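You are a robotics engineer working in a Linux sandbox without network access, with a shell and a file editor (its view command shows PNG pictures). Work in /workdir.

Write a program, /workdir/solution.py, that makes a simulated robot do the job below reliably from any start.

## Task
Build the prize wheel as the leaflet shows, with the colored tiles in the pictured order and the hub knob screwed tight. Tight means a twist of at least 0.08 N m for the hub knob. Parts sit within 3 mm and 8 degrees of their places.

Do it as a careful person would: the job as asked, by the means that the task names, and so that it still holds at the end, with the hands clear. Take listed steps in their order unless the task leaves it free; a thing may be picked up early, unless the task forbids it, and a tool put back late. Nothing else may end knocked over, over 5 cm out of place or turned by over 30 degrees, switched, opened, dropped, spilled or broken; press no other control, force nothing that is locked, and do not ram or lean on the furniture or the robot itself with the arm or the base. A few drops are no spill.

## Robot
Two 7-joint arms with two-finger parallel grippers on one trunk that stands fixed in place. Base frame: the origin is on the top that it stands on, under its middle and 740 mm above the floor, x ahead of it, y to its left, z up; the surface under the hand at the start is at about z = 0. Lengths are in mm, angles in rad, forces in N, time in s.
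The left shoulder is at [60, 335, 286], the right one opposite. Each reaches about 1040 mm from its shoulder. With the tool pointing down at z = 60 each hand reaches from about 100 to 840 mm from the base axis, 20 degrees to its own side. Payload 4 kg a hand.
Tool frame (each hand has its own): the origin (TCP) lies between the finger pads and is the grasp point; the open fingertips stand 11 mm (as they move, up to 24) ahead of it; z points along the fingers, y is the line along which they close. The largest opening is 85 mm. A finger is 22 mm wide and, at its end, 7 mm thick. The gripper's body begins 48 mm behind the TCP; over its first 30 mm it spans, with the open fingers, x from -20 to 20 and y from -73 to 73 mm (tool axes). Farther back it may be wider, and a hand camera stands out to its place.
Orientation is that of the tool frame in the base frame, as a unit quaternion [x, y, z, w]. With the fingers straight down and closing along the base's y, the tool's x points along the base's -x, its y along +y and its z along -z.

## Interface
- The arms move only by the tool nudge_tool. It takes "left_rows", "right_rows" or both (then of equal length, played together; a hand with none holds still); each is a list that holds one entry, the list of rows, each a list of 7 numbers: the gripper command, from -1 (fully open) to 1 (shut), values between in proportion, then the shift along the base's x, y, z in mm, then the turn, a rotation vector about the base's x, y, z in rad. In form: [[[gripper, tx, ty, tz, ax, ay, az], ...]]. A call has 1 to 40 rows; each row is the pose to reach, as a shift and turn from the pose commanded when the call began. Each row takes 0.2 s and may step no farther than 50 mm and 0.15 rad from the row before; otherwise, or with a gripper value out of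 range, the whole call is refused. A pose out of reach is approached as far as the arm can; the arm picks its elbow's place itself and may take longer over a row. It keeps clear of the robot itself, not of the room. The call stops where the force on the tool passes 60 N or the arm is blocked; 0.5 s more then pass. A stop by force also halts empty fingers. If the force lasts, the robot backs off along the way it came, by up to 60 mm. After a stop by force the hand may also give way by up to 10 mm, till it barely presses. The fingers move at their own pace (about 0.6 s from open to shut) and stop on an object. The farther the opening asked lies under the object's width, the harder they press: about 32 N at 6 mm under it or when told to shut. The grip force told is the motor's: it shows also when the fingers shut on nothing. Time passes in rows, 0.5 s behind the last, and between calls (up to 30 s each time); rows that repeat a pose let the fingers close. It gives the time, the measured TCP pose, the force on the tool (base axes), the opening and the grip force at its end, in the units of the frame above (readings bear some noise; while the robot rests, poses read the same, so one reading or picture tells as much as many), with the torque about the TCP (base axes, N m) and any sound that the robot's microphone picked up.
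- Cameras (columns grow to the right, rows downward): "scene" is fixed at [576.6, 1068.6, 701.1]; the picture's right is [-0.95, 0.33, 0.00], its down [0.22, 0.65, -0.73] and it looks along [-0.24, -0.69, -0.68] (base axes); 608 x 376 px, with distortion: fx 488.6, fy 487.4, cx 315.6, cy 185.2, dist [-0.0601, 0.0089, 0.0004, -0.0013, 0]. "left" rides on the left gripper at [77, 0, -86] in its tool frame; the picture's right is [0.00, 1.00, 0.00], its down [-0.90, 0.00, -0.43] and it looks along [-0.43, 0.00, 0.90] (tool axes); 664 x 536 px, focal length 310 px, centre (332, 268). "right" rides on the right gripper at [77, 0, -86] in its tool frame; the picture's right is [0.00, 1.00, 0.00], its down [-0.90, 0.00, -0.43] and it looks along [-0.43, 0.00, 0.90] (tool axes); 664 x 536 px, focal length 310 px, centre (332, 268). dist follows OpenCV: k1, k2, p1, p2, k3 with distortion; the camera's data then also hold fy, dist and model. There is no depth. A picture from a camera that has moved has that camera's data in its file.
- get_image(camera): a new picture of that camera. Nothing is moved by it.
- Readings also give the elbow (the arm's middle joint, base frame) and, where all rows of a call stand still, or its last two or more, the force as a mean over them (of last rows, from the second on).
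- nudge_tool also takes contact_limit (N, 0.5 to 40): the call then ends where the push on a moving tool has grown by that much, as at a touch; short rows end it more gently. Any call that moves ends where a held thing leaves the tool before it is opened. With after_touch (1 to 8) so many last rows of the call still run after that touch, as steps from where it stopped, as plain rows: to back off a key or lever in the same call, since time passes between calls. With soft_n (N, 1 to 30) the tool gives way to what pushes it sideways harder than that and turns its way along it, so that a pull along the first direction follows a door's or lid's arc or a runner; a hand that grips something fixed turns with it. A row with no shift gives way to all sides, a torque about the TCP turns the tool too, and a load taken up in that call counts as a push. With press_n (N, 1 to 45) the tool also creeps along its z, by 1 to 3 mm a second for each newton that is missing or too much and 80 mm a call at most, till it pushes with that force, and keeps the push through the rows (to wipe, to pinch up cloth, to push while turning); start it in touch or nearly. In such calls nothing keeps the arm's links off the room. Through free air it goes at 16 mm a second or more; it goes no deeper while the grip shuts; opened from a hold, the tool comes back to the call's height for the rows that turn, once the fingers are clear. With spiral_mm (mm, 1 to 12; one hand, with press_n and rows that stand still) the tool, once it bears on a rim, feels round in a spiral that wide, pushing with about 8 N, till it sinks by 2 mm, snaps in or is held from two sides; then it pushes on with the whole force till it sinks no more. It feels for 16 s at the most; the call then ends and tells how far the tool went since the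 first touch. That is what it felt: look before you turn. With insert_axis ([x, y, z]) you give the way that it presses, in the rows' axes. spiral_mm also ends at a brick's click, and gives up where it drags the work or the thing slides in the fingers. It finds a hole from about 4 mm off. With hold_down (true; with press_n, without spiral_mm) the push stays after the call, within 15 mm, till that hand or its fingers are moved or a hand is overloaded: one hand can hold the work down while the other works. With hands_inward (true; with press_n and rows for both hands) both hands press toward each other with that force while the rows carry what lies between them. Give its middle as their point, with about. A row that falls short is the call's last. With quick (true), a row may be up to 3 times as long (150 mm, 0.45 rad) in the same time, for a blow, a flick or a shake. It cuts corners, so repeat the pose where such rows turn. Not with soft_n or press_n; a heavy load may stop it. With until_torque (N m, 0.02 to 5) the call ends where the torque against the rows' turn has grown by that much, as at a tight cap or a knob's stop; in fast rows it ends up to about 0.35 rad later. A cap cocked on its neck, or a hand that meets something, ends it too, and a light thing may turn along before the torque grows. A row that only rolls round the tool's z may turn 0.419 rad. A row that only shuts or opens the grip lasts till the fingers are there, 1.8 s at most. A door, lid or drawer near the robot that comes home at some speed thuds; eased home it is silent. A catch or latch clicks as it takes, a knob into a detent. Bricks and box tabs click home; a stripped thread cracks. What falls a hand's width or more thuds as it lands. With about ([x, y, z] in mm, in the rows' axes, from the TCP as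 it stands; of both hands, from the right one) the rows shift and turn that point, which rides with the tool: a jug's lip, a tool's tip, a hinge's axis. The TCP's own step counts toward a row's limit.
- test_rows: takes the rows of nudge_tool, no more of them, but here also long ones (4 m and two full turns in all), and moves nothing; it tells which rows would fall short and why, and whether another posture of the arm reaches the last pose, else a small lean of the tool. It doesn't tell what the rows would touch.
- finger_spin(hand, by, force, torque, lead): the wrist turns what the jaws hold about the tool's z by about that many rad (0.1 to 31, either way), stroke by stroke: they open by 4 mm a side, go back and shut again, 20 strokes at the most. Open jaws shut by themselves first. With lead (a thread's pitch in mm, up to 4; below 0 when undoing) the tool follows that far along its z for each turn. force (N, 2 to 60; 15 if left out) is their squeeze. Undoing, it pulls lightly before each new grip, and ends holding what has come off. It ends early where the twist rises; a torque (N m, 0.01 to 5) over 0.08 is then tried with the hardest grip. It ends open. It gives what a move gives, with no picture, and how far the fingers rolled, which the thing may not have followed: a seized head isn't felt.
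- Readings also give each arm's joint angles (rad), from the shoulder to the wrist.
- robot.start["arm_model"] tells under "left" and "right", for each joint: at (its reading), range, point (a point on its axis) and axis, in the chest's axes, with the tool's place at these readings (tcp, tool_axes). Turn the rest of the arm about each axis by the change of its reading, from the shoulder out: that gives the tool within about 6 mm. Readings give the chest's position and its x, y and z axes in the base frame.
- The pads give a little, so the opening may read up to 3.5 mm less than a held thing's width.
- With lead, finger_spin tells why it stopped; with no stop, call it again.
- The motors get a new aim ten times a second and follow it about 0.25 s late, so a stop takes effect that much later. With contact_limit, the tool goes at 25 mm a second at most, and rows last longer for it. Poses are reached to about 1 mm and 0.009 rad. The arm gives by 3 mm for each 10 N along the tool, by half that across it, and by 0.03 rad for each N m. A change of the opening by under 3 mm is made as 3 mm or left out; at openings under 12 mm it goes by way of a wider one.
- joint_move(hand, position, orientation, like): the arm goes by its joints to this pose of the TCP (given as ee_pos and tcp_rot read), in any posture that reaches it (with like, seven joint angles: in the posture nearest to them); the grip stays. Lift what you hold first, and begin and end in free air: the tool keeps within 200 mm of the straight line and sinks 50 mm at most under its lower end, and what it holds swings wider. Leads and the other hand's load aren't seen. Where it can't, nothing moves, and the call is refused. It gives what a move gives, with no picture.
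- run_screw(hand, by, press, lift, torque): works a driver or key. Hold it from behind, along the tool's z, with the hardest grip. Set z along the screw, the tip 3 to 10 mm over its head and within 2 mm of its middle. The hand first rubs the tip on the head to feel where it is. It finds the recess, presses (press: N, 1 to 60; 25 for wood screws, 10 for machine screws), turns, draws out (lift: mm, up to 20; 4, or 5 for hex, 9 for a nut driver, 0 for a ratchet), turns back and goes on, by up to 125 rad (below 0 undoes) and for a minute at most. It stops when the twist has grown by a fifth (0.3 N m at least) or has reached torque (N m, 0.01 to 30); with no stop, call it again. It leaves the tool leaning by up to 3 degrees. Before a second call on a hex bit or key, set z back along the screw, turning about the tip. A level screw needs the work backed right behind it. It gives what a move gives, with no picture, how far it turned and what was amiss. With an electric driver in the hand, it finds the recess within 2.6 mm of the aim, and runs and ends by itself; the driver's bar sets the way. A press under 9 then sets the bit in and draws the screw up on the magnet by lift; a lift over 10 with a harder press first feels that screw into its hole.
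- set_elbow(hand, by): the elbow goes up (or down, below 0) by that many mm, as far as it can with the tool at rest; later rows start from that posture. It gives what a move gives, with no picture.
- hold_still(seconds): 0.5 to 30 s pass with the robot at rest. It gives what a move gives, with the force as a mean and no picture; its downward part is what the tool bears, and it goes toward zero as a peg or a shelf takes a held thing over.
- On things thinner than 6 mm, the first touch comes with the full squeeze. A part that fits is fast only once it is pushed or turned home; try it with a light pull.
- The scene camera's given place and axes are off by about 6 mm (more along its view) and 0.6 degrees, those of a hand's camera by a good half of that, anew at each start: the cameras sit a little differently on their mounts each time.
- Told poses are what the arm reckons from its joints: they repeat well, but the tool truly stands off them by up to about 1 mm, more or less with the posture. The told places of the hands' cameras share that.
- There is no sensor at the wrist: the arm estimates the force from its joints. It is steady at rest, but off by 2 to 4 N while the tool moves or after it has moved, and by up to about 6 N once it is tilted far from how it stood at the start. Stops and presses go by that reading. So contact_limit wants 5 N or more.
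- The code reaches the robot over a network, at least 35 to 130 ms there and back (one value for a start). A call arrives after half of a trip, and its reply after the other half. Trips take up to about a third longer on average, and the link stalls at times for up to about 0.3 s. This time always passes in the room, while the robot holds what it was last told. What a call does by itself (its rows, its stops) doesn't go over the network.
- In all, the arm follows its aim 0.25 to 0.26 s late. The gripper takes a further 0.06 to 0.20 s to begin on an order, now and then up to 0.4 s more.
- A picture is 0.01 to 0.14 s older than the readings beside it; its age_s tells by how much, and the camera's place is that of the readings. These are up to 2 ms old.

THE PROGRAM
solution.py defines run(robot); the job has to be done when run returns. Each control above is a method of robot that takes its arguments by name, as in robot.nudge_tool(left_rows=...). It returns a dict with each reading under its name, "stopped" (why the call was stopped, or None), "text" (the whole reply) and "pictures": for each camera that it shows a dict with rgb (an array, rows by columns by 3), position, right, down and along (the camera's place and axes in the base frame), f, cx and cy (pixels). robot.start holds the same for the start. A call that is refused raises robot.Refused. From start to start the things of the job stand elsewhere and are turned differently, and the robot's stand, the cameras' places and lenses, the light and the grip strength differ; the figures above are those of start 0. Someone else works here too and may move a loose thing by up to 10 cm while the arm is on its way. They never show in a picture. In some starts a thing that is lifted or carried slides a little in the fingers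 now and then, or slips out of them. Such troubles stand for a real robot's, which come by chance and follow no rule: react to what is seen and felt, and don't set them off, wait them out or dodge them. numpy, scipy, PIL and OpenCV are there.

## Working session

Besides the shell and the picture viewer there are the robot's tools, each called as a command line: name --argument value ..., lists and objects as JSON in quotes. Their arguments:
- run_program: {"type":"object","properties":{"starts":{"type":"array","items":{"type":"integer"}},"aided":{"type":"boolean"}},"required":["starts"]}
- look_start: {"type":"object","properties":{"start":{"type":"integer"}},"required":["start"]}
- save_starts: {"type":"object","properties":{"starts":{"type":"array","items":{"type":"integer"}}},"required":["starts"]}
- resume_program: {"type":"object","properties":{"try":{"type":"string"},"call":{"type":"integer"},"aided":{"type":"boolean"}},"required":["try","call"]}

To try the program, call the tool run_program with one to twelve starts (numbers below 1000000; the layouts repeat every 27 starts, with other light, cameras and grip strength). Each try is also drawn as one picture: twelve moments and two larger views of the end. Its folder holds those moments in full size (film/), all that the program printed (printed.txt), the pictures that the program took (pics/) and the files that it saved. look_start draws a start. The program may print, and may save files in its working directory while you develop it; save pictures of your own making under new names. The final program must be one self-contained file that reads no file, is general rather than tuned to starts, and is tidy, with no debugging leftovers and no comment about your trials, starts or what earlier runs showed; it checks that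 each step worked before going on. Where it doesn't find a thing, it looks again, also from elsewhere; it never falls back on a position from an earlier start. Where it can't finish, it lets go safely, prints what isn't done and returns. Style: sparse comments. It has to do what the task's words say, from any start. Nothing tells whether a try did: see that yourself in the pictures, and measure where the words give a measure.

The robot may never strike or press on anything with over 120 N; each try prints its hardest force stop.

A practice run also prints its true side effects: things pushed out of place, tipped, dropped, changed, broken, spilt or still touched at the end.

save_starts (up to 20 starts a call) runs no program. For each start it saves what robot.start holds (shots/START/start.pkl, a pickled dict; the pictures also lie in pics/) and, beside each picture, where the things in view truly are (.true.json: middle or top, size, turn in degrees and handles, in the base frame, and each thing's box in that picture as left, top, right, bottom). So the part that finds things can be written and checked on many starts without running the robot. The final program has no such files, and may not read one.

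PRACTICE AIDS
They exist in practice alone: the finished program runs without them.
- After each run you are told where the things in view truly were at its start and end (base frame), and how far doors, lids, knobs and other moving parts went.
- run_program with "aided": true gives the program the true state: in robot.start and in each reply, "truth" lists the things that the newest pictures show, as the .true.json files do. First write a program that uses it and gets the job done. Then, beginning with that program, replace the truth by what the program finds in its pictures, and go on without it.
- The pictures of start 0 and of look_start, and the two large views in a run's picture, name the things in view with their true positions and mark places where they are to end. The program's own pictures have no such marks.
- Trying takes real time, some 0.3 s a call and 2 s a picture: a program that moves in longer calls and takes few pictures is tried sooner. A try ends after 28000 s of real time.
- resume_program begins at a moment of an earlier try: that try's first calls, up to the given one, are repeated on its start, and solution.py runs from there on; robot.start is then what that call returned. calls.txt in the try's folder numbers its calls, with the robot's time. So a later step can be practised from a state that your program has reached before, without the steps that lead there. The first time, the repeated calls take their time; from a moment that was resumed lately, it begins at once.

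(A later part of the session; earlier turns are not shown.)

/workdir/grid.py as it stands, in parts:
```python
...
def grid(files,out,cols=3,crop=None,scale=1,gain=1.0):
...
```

View /workdir/v/s216.png

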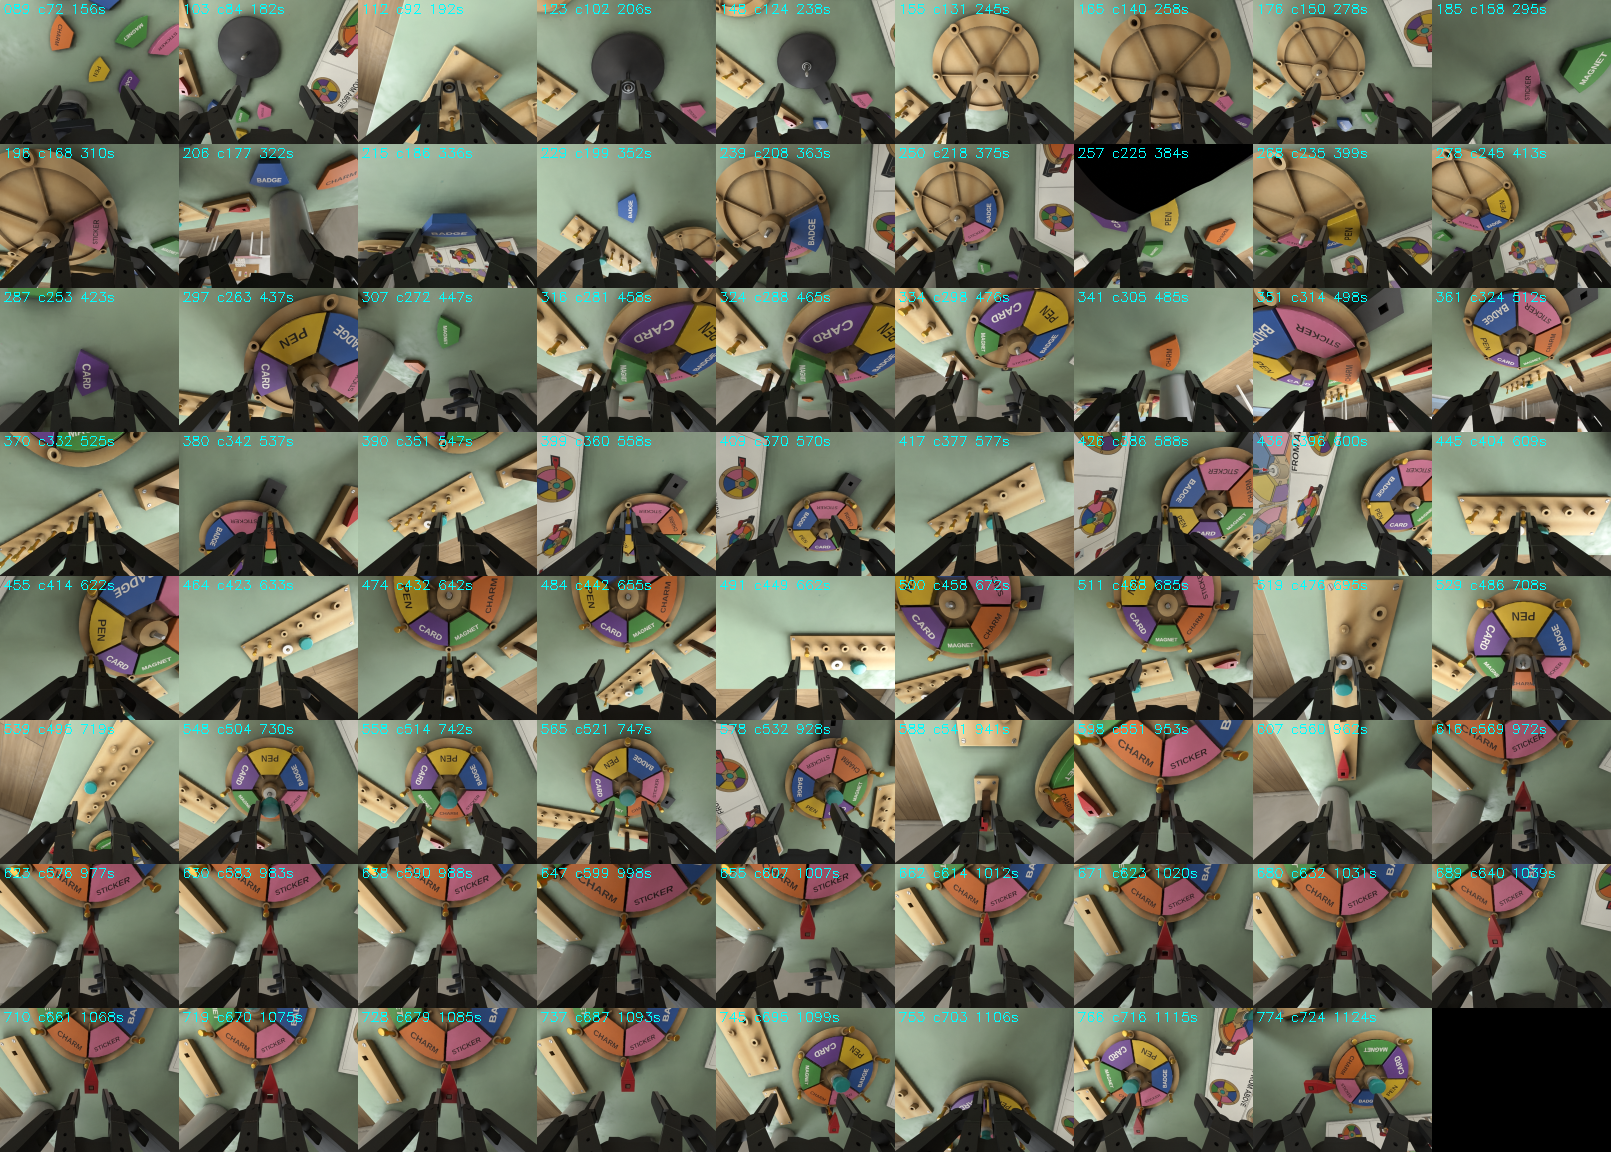

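View /workdir/v/s227.png

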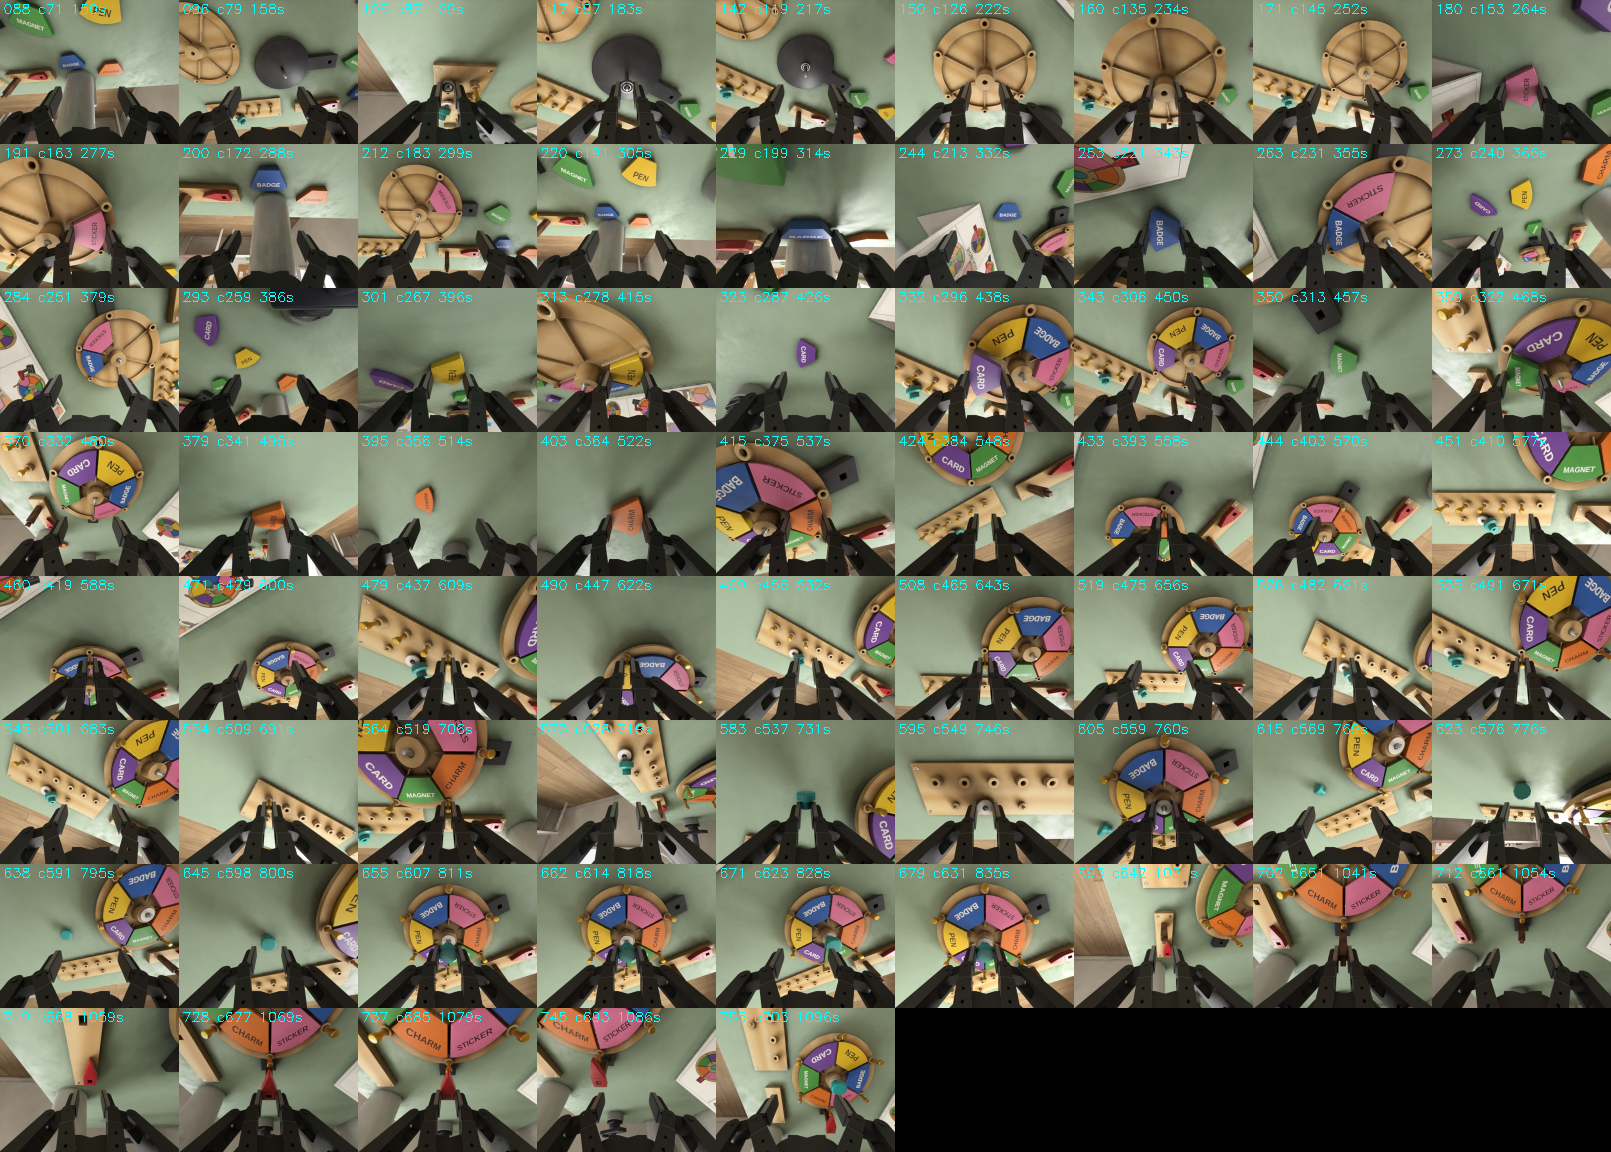

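View /workdir/v/s236.png

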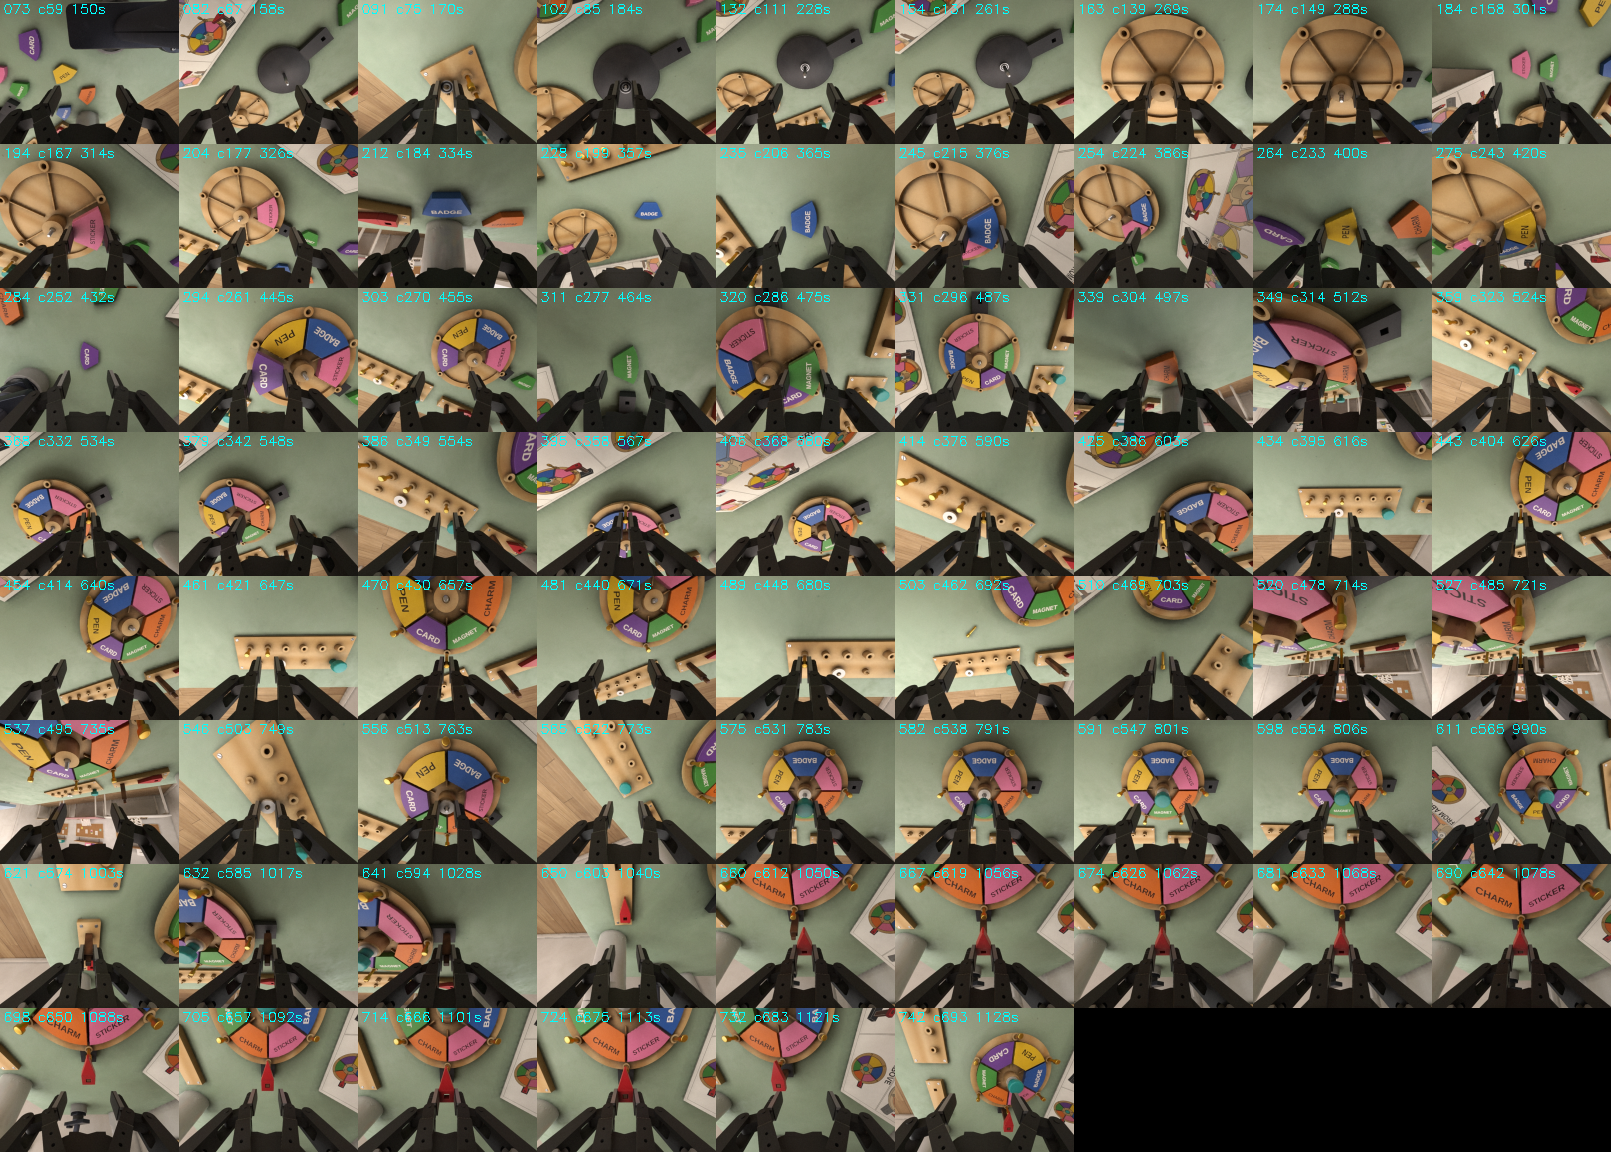

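View /workdir/v/s240.png

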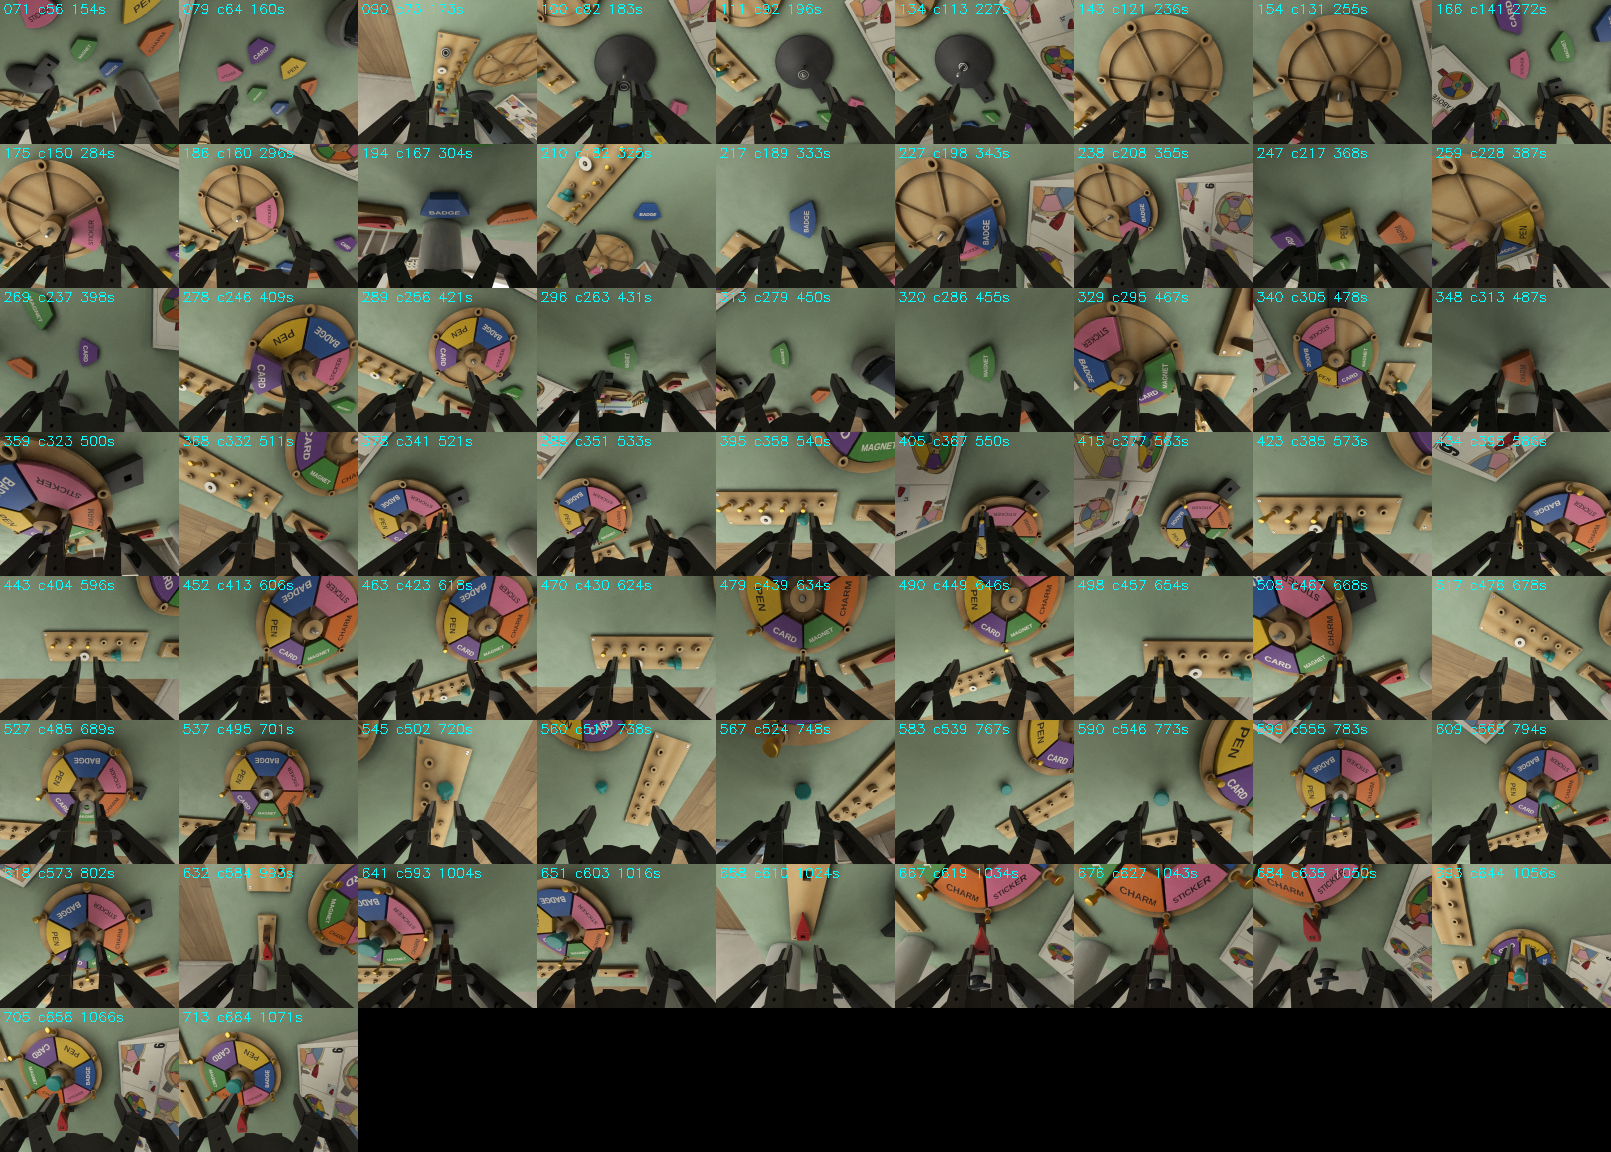

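View /workdir/v/s231.png

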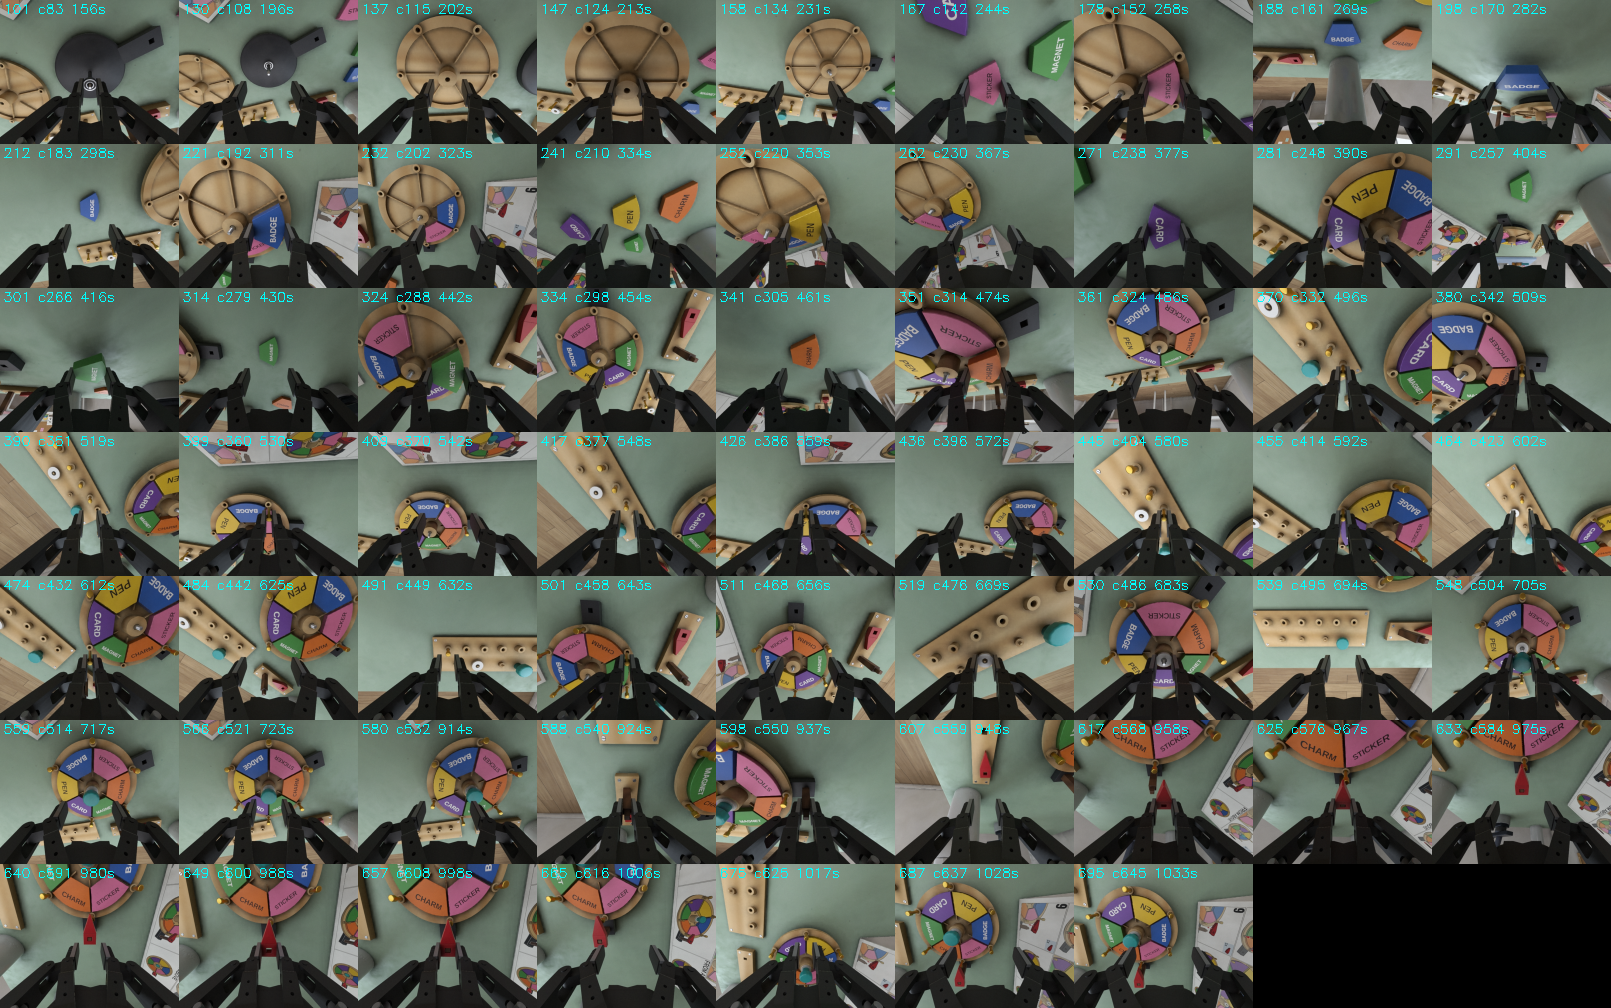

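View /workdir/v/s217.png

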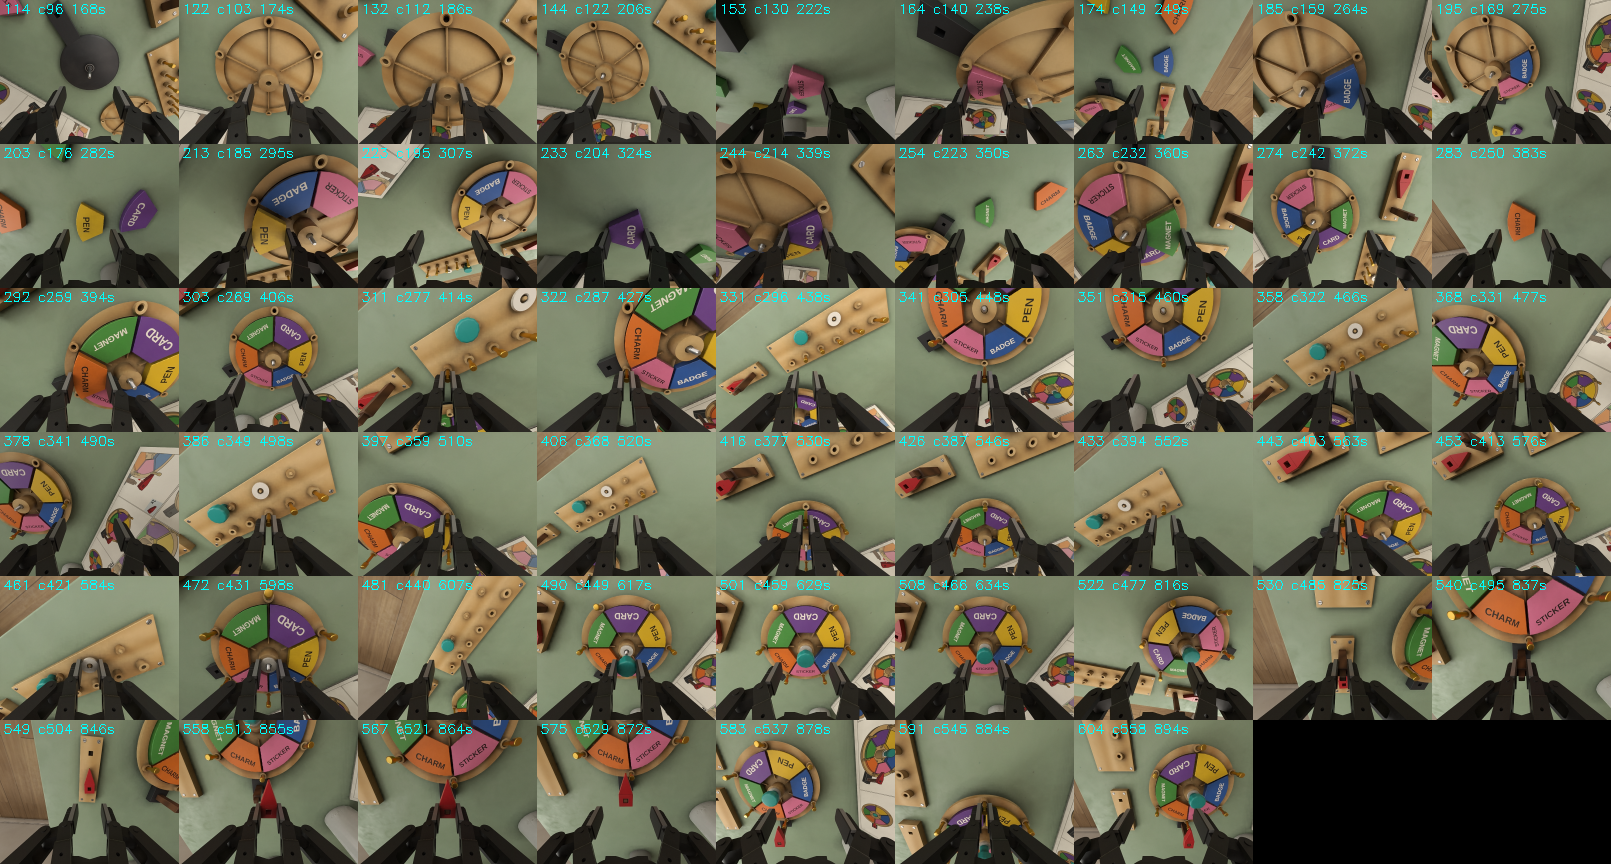

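View /workdir/v/s224.png

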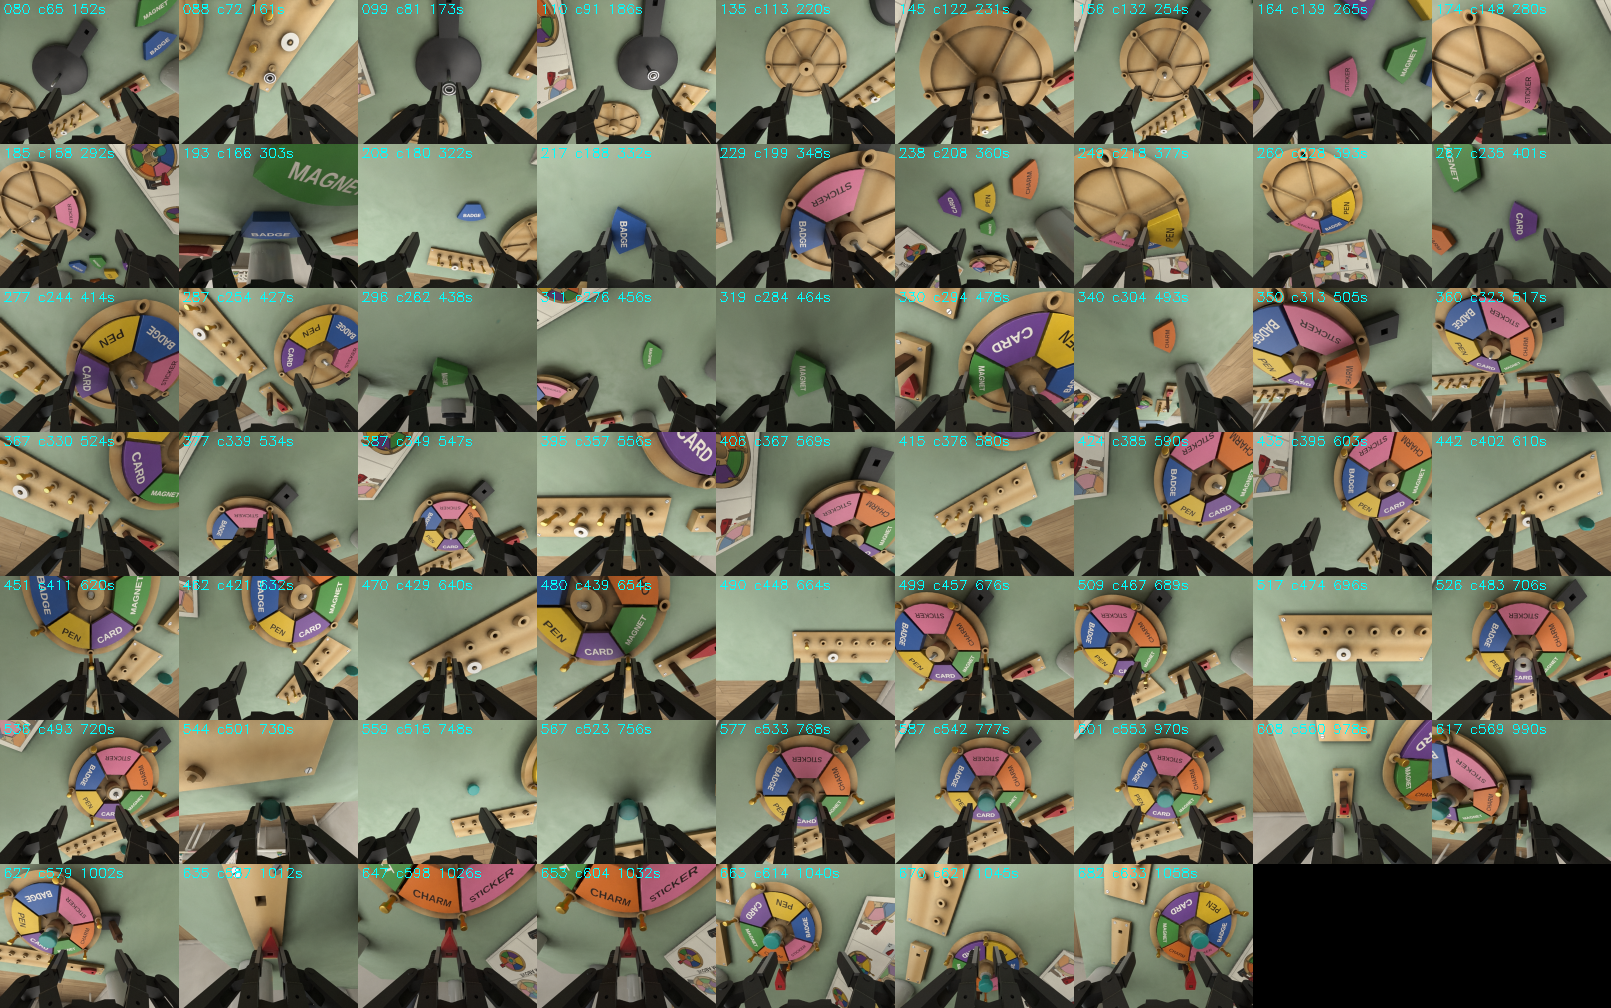

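View /workdir/v/s225.png

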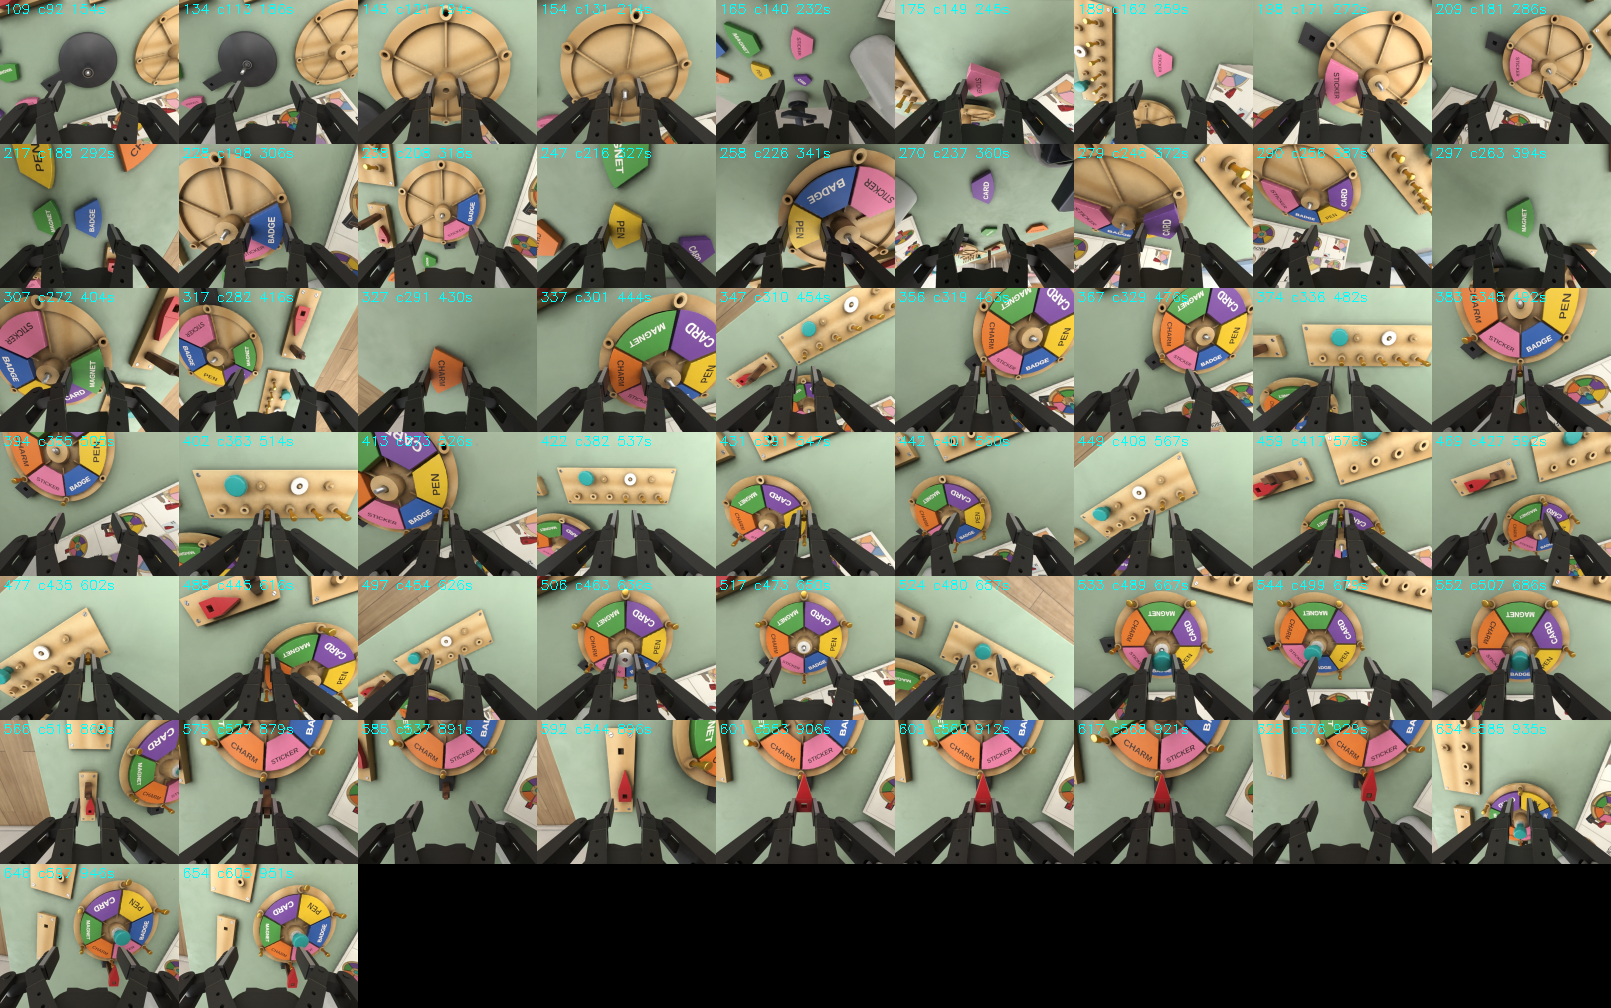

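View /workdir/v/s226.png

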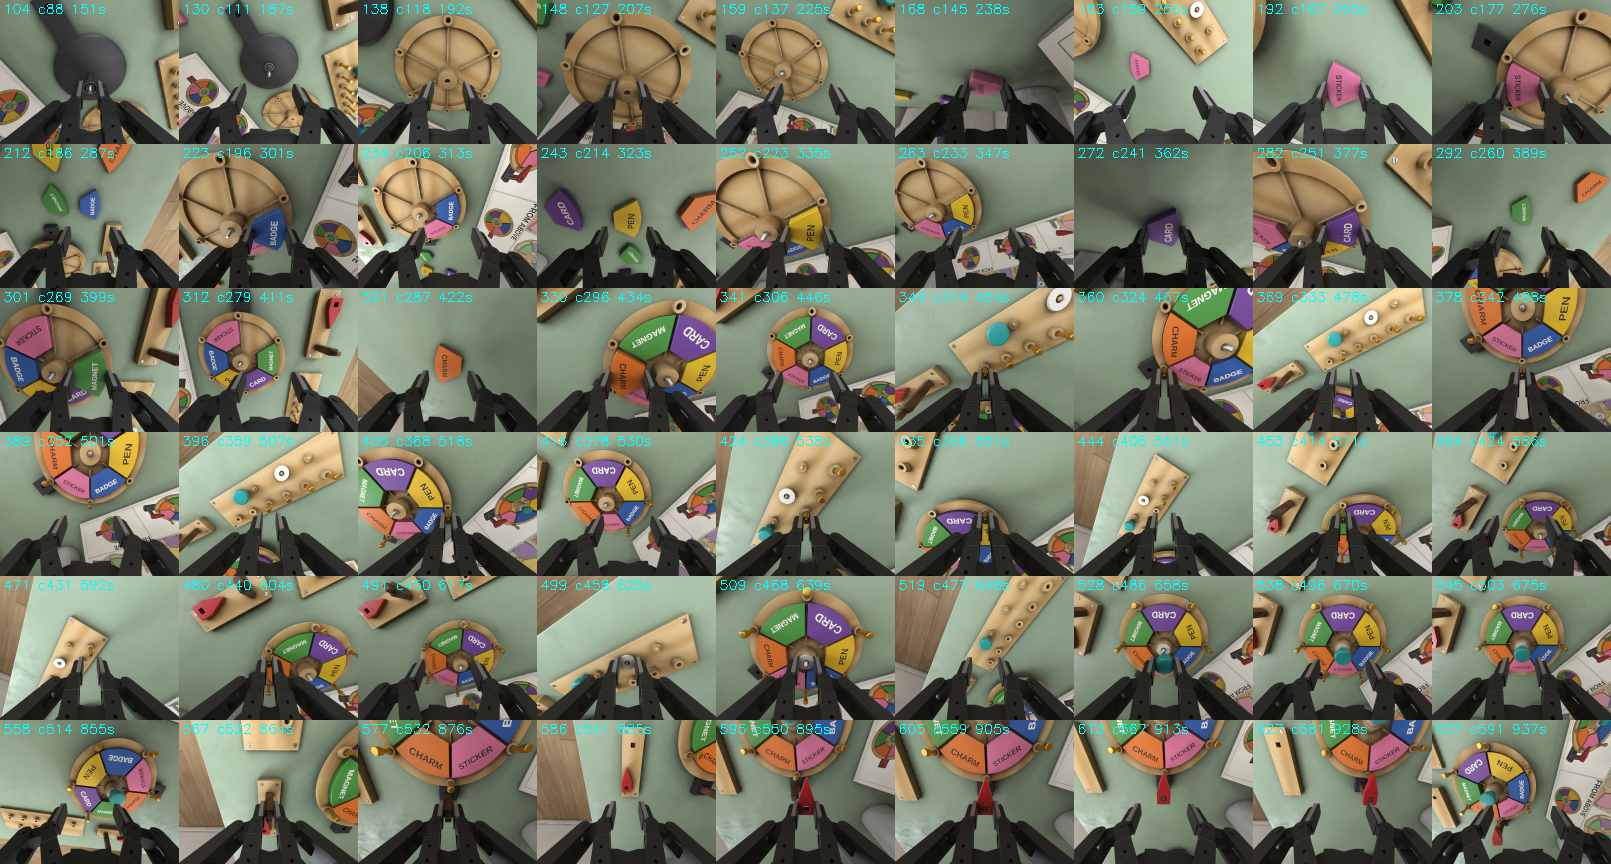

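View /workdir/v/s234.png

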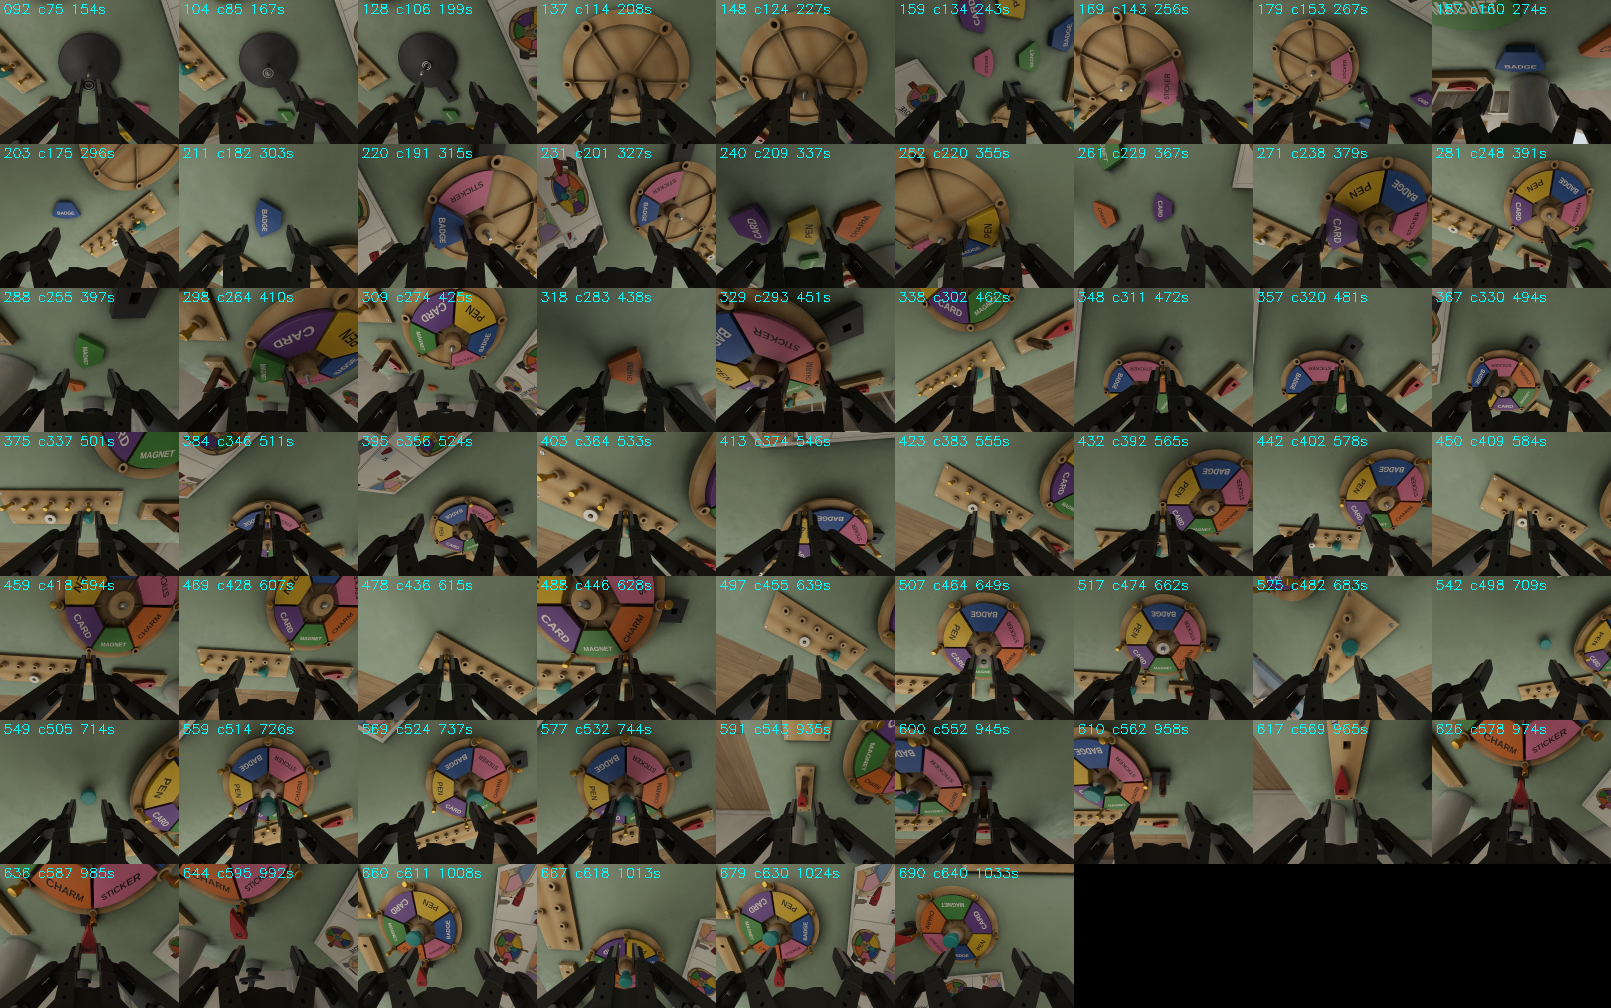

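```bash
cd /workdir && python3 - <<'E'
import glob,cv2,numpy as np
from grid import grid
ims=[]
for s in (224,227,234,240):
    fs=sorted(glob.glob(f'runs/066_start{s}/pics/*.png'),key=lambda f:int(f.split('/')[-1].split('_')[0]))
    got=0
    for f in fs[:14]:
        im=cv2.imread(f); h=cv2.cvtColor(im,cv2.COLOR_BGR2HSV)
        m=((h[...,0]>78)&(h[...,0]<98)&(h[...,1]>110)&(h[...,2]>40)).astype(np.uint8)
        n,l,st,c=cv2.connectedComponentsWithStats(m)
        if n<2: continue
        k=1+np.argmax(st[1:,4])
        if st[k,4]<25: continue
        x,y=map(int,c[k]); p=cv2.copyMakeBorder(im,50,50,50,50,cv2.BORDER_CONSTANT)
        cr=cv2.resize(p[y:y+100,x:x+100],(300,300),interpolation=cv2.INTER_CUBIC)
        cv2.putText(cr,f'{s} {f.split("/")[-1]}',(3,15),0,0.5,(255,255,0),1); ims.append(cr); got+=1
        if got==4: break
    ims+= [np.zeros((300,300,3),np.uint8)]*(4-got)
grid(ims,'v/a.png',4)
E
```

```text
(no output)
```

View /workdir/v/a.png

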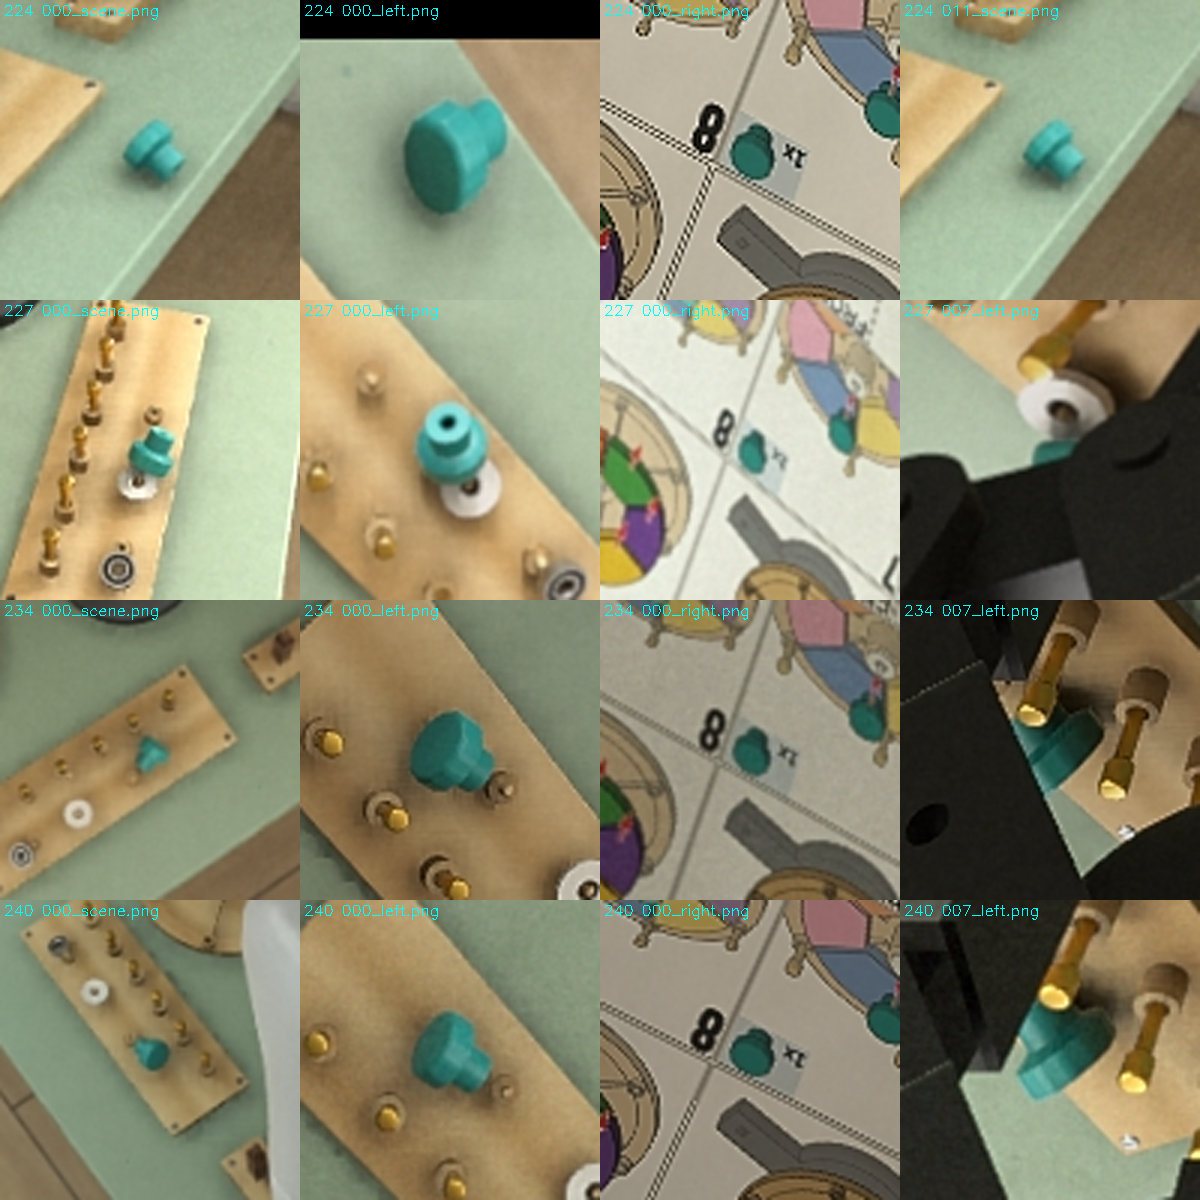

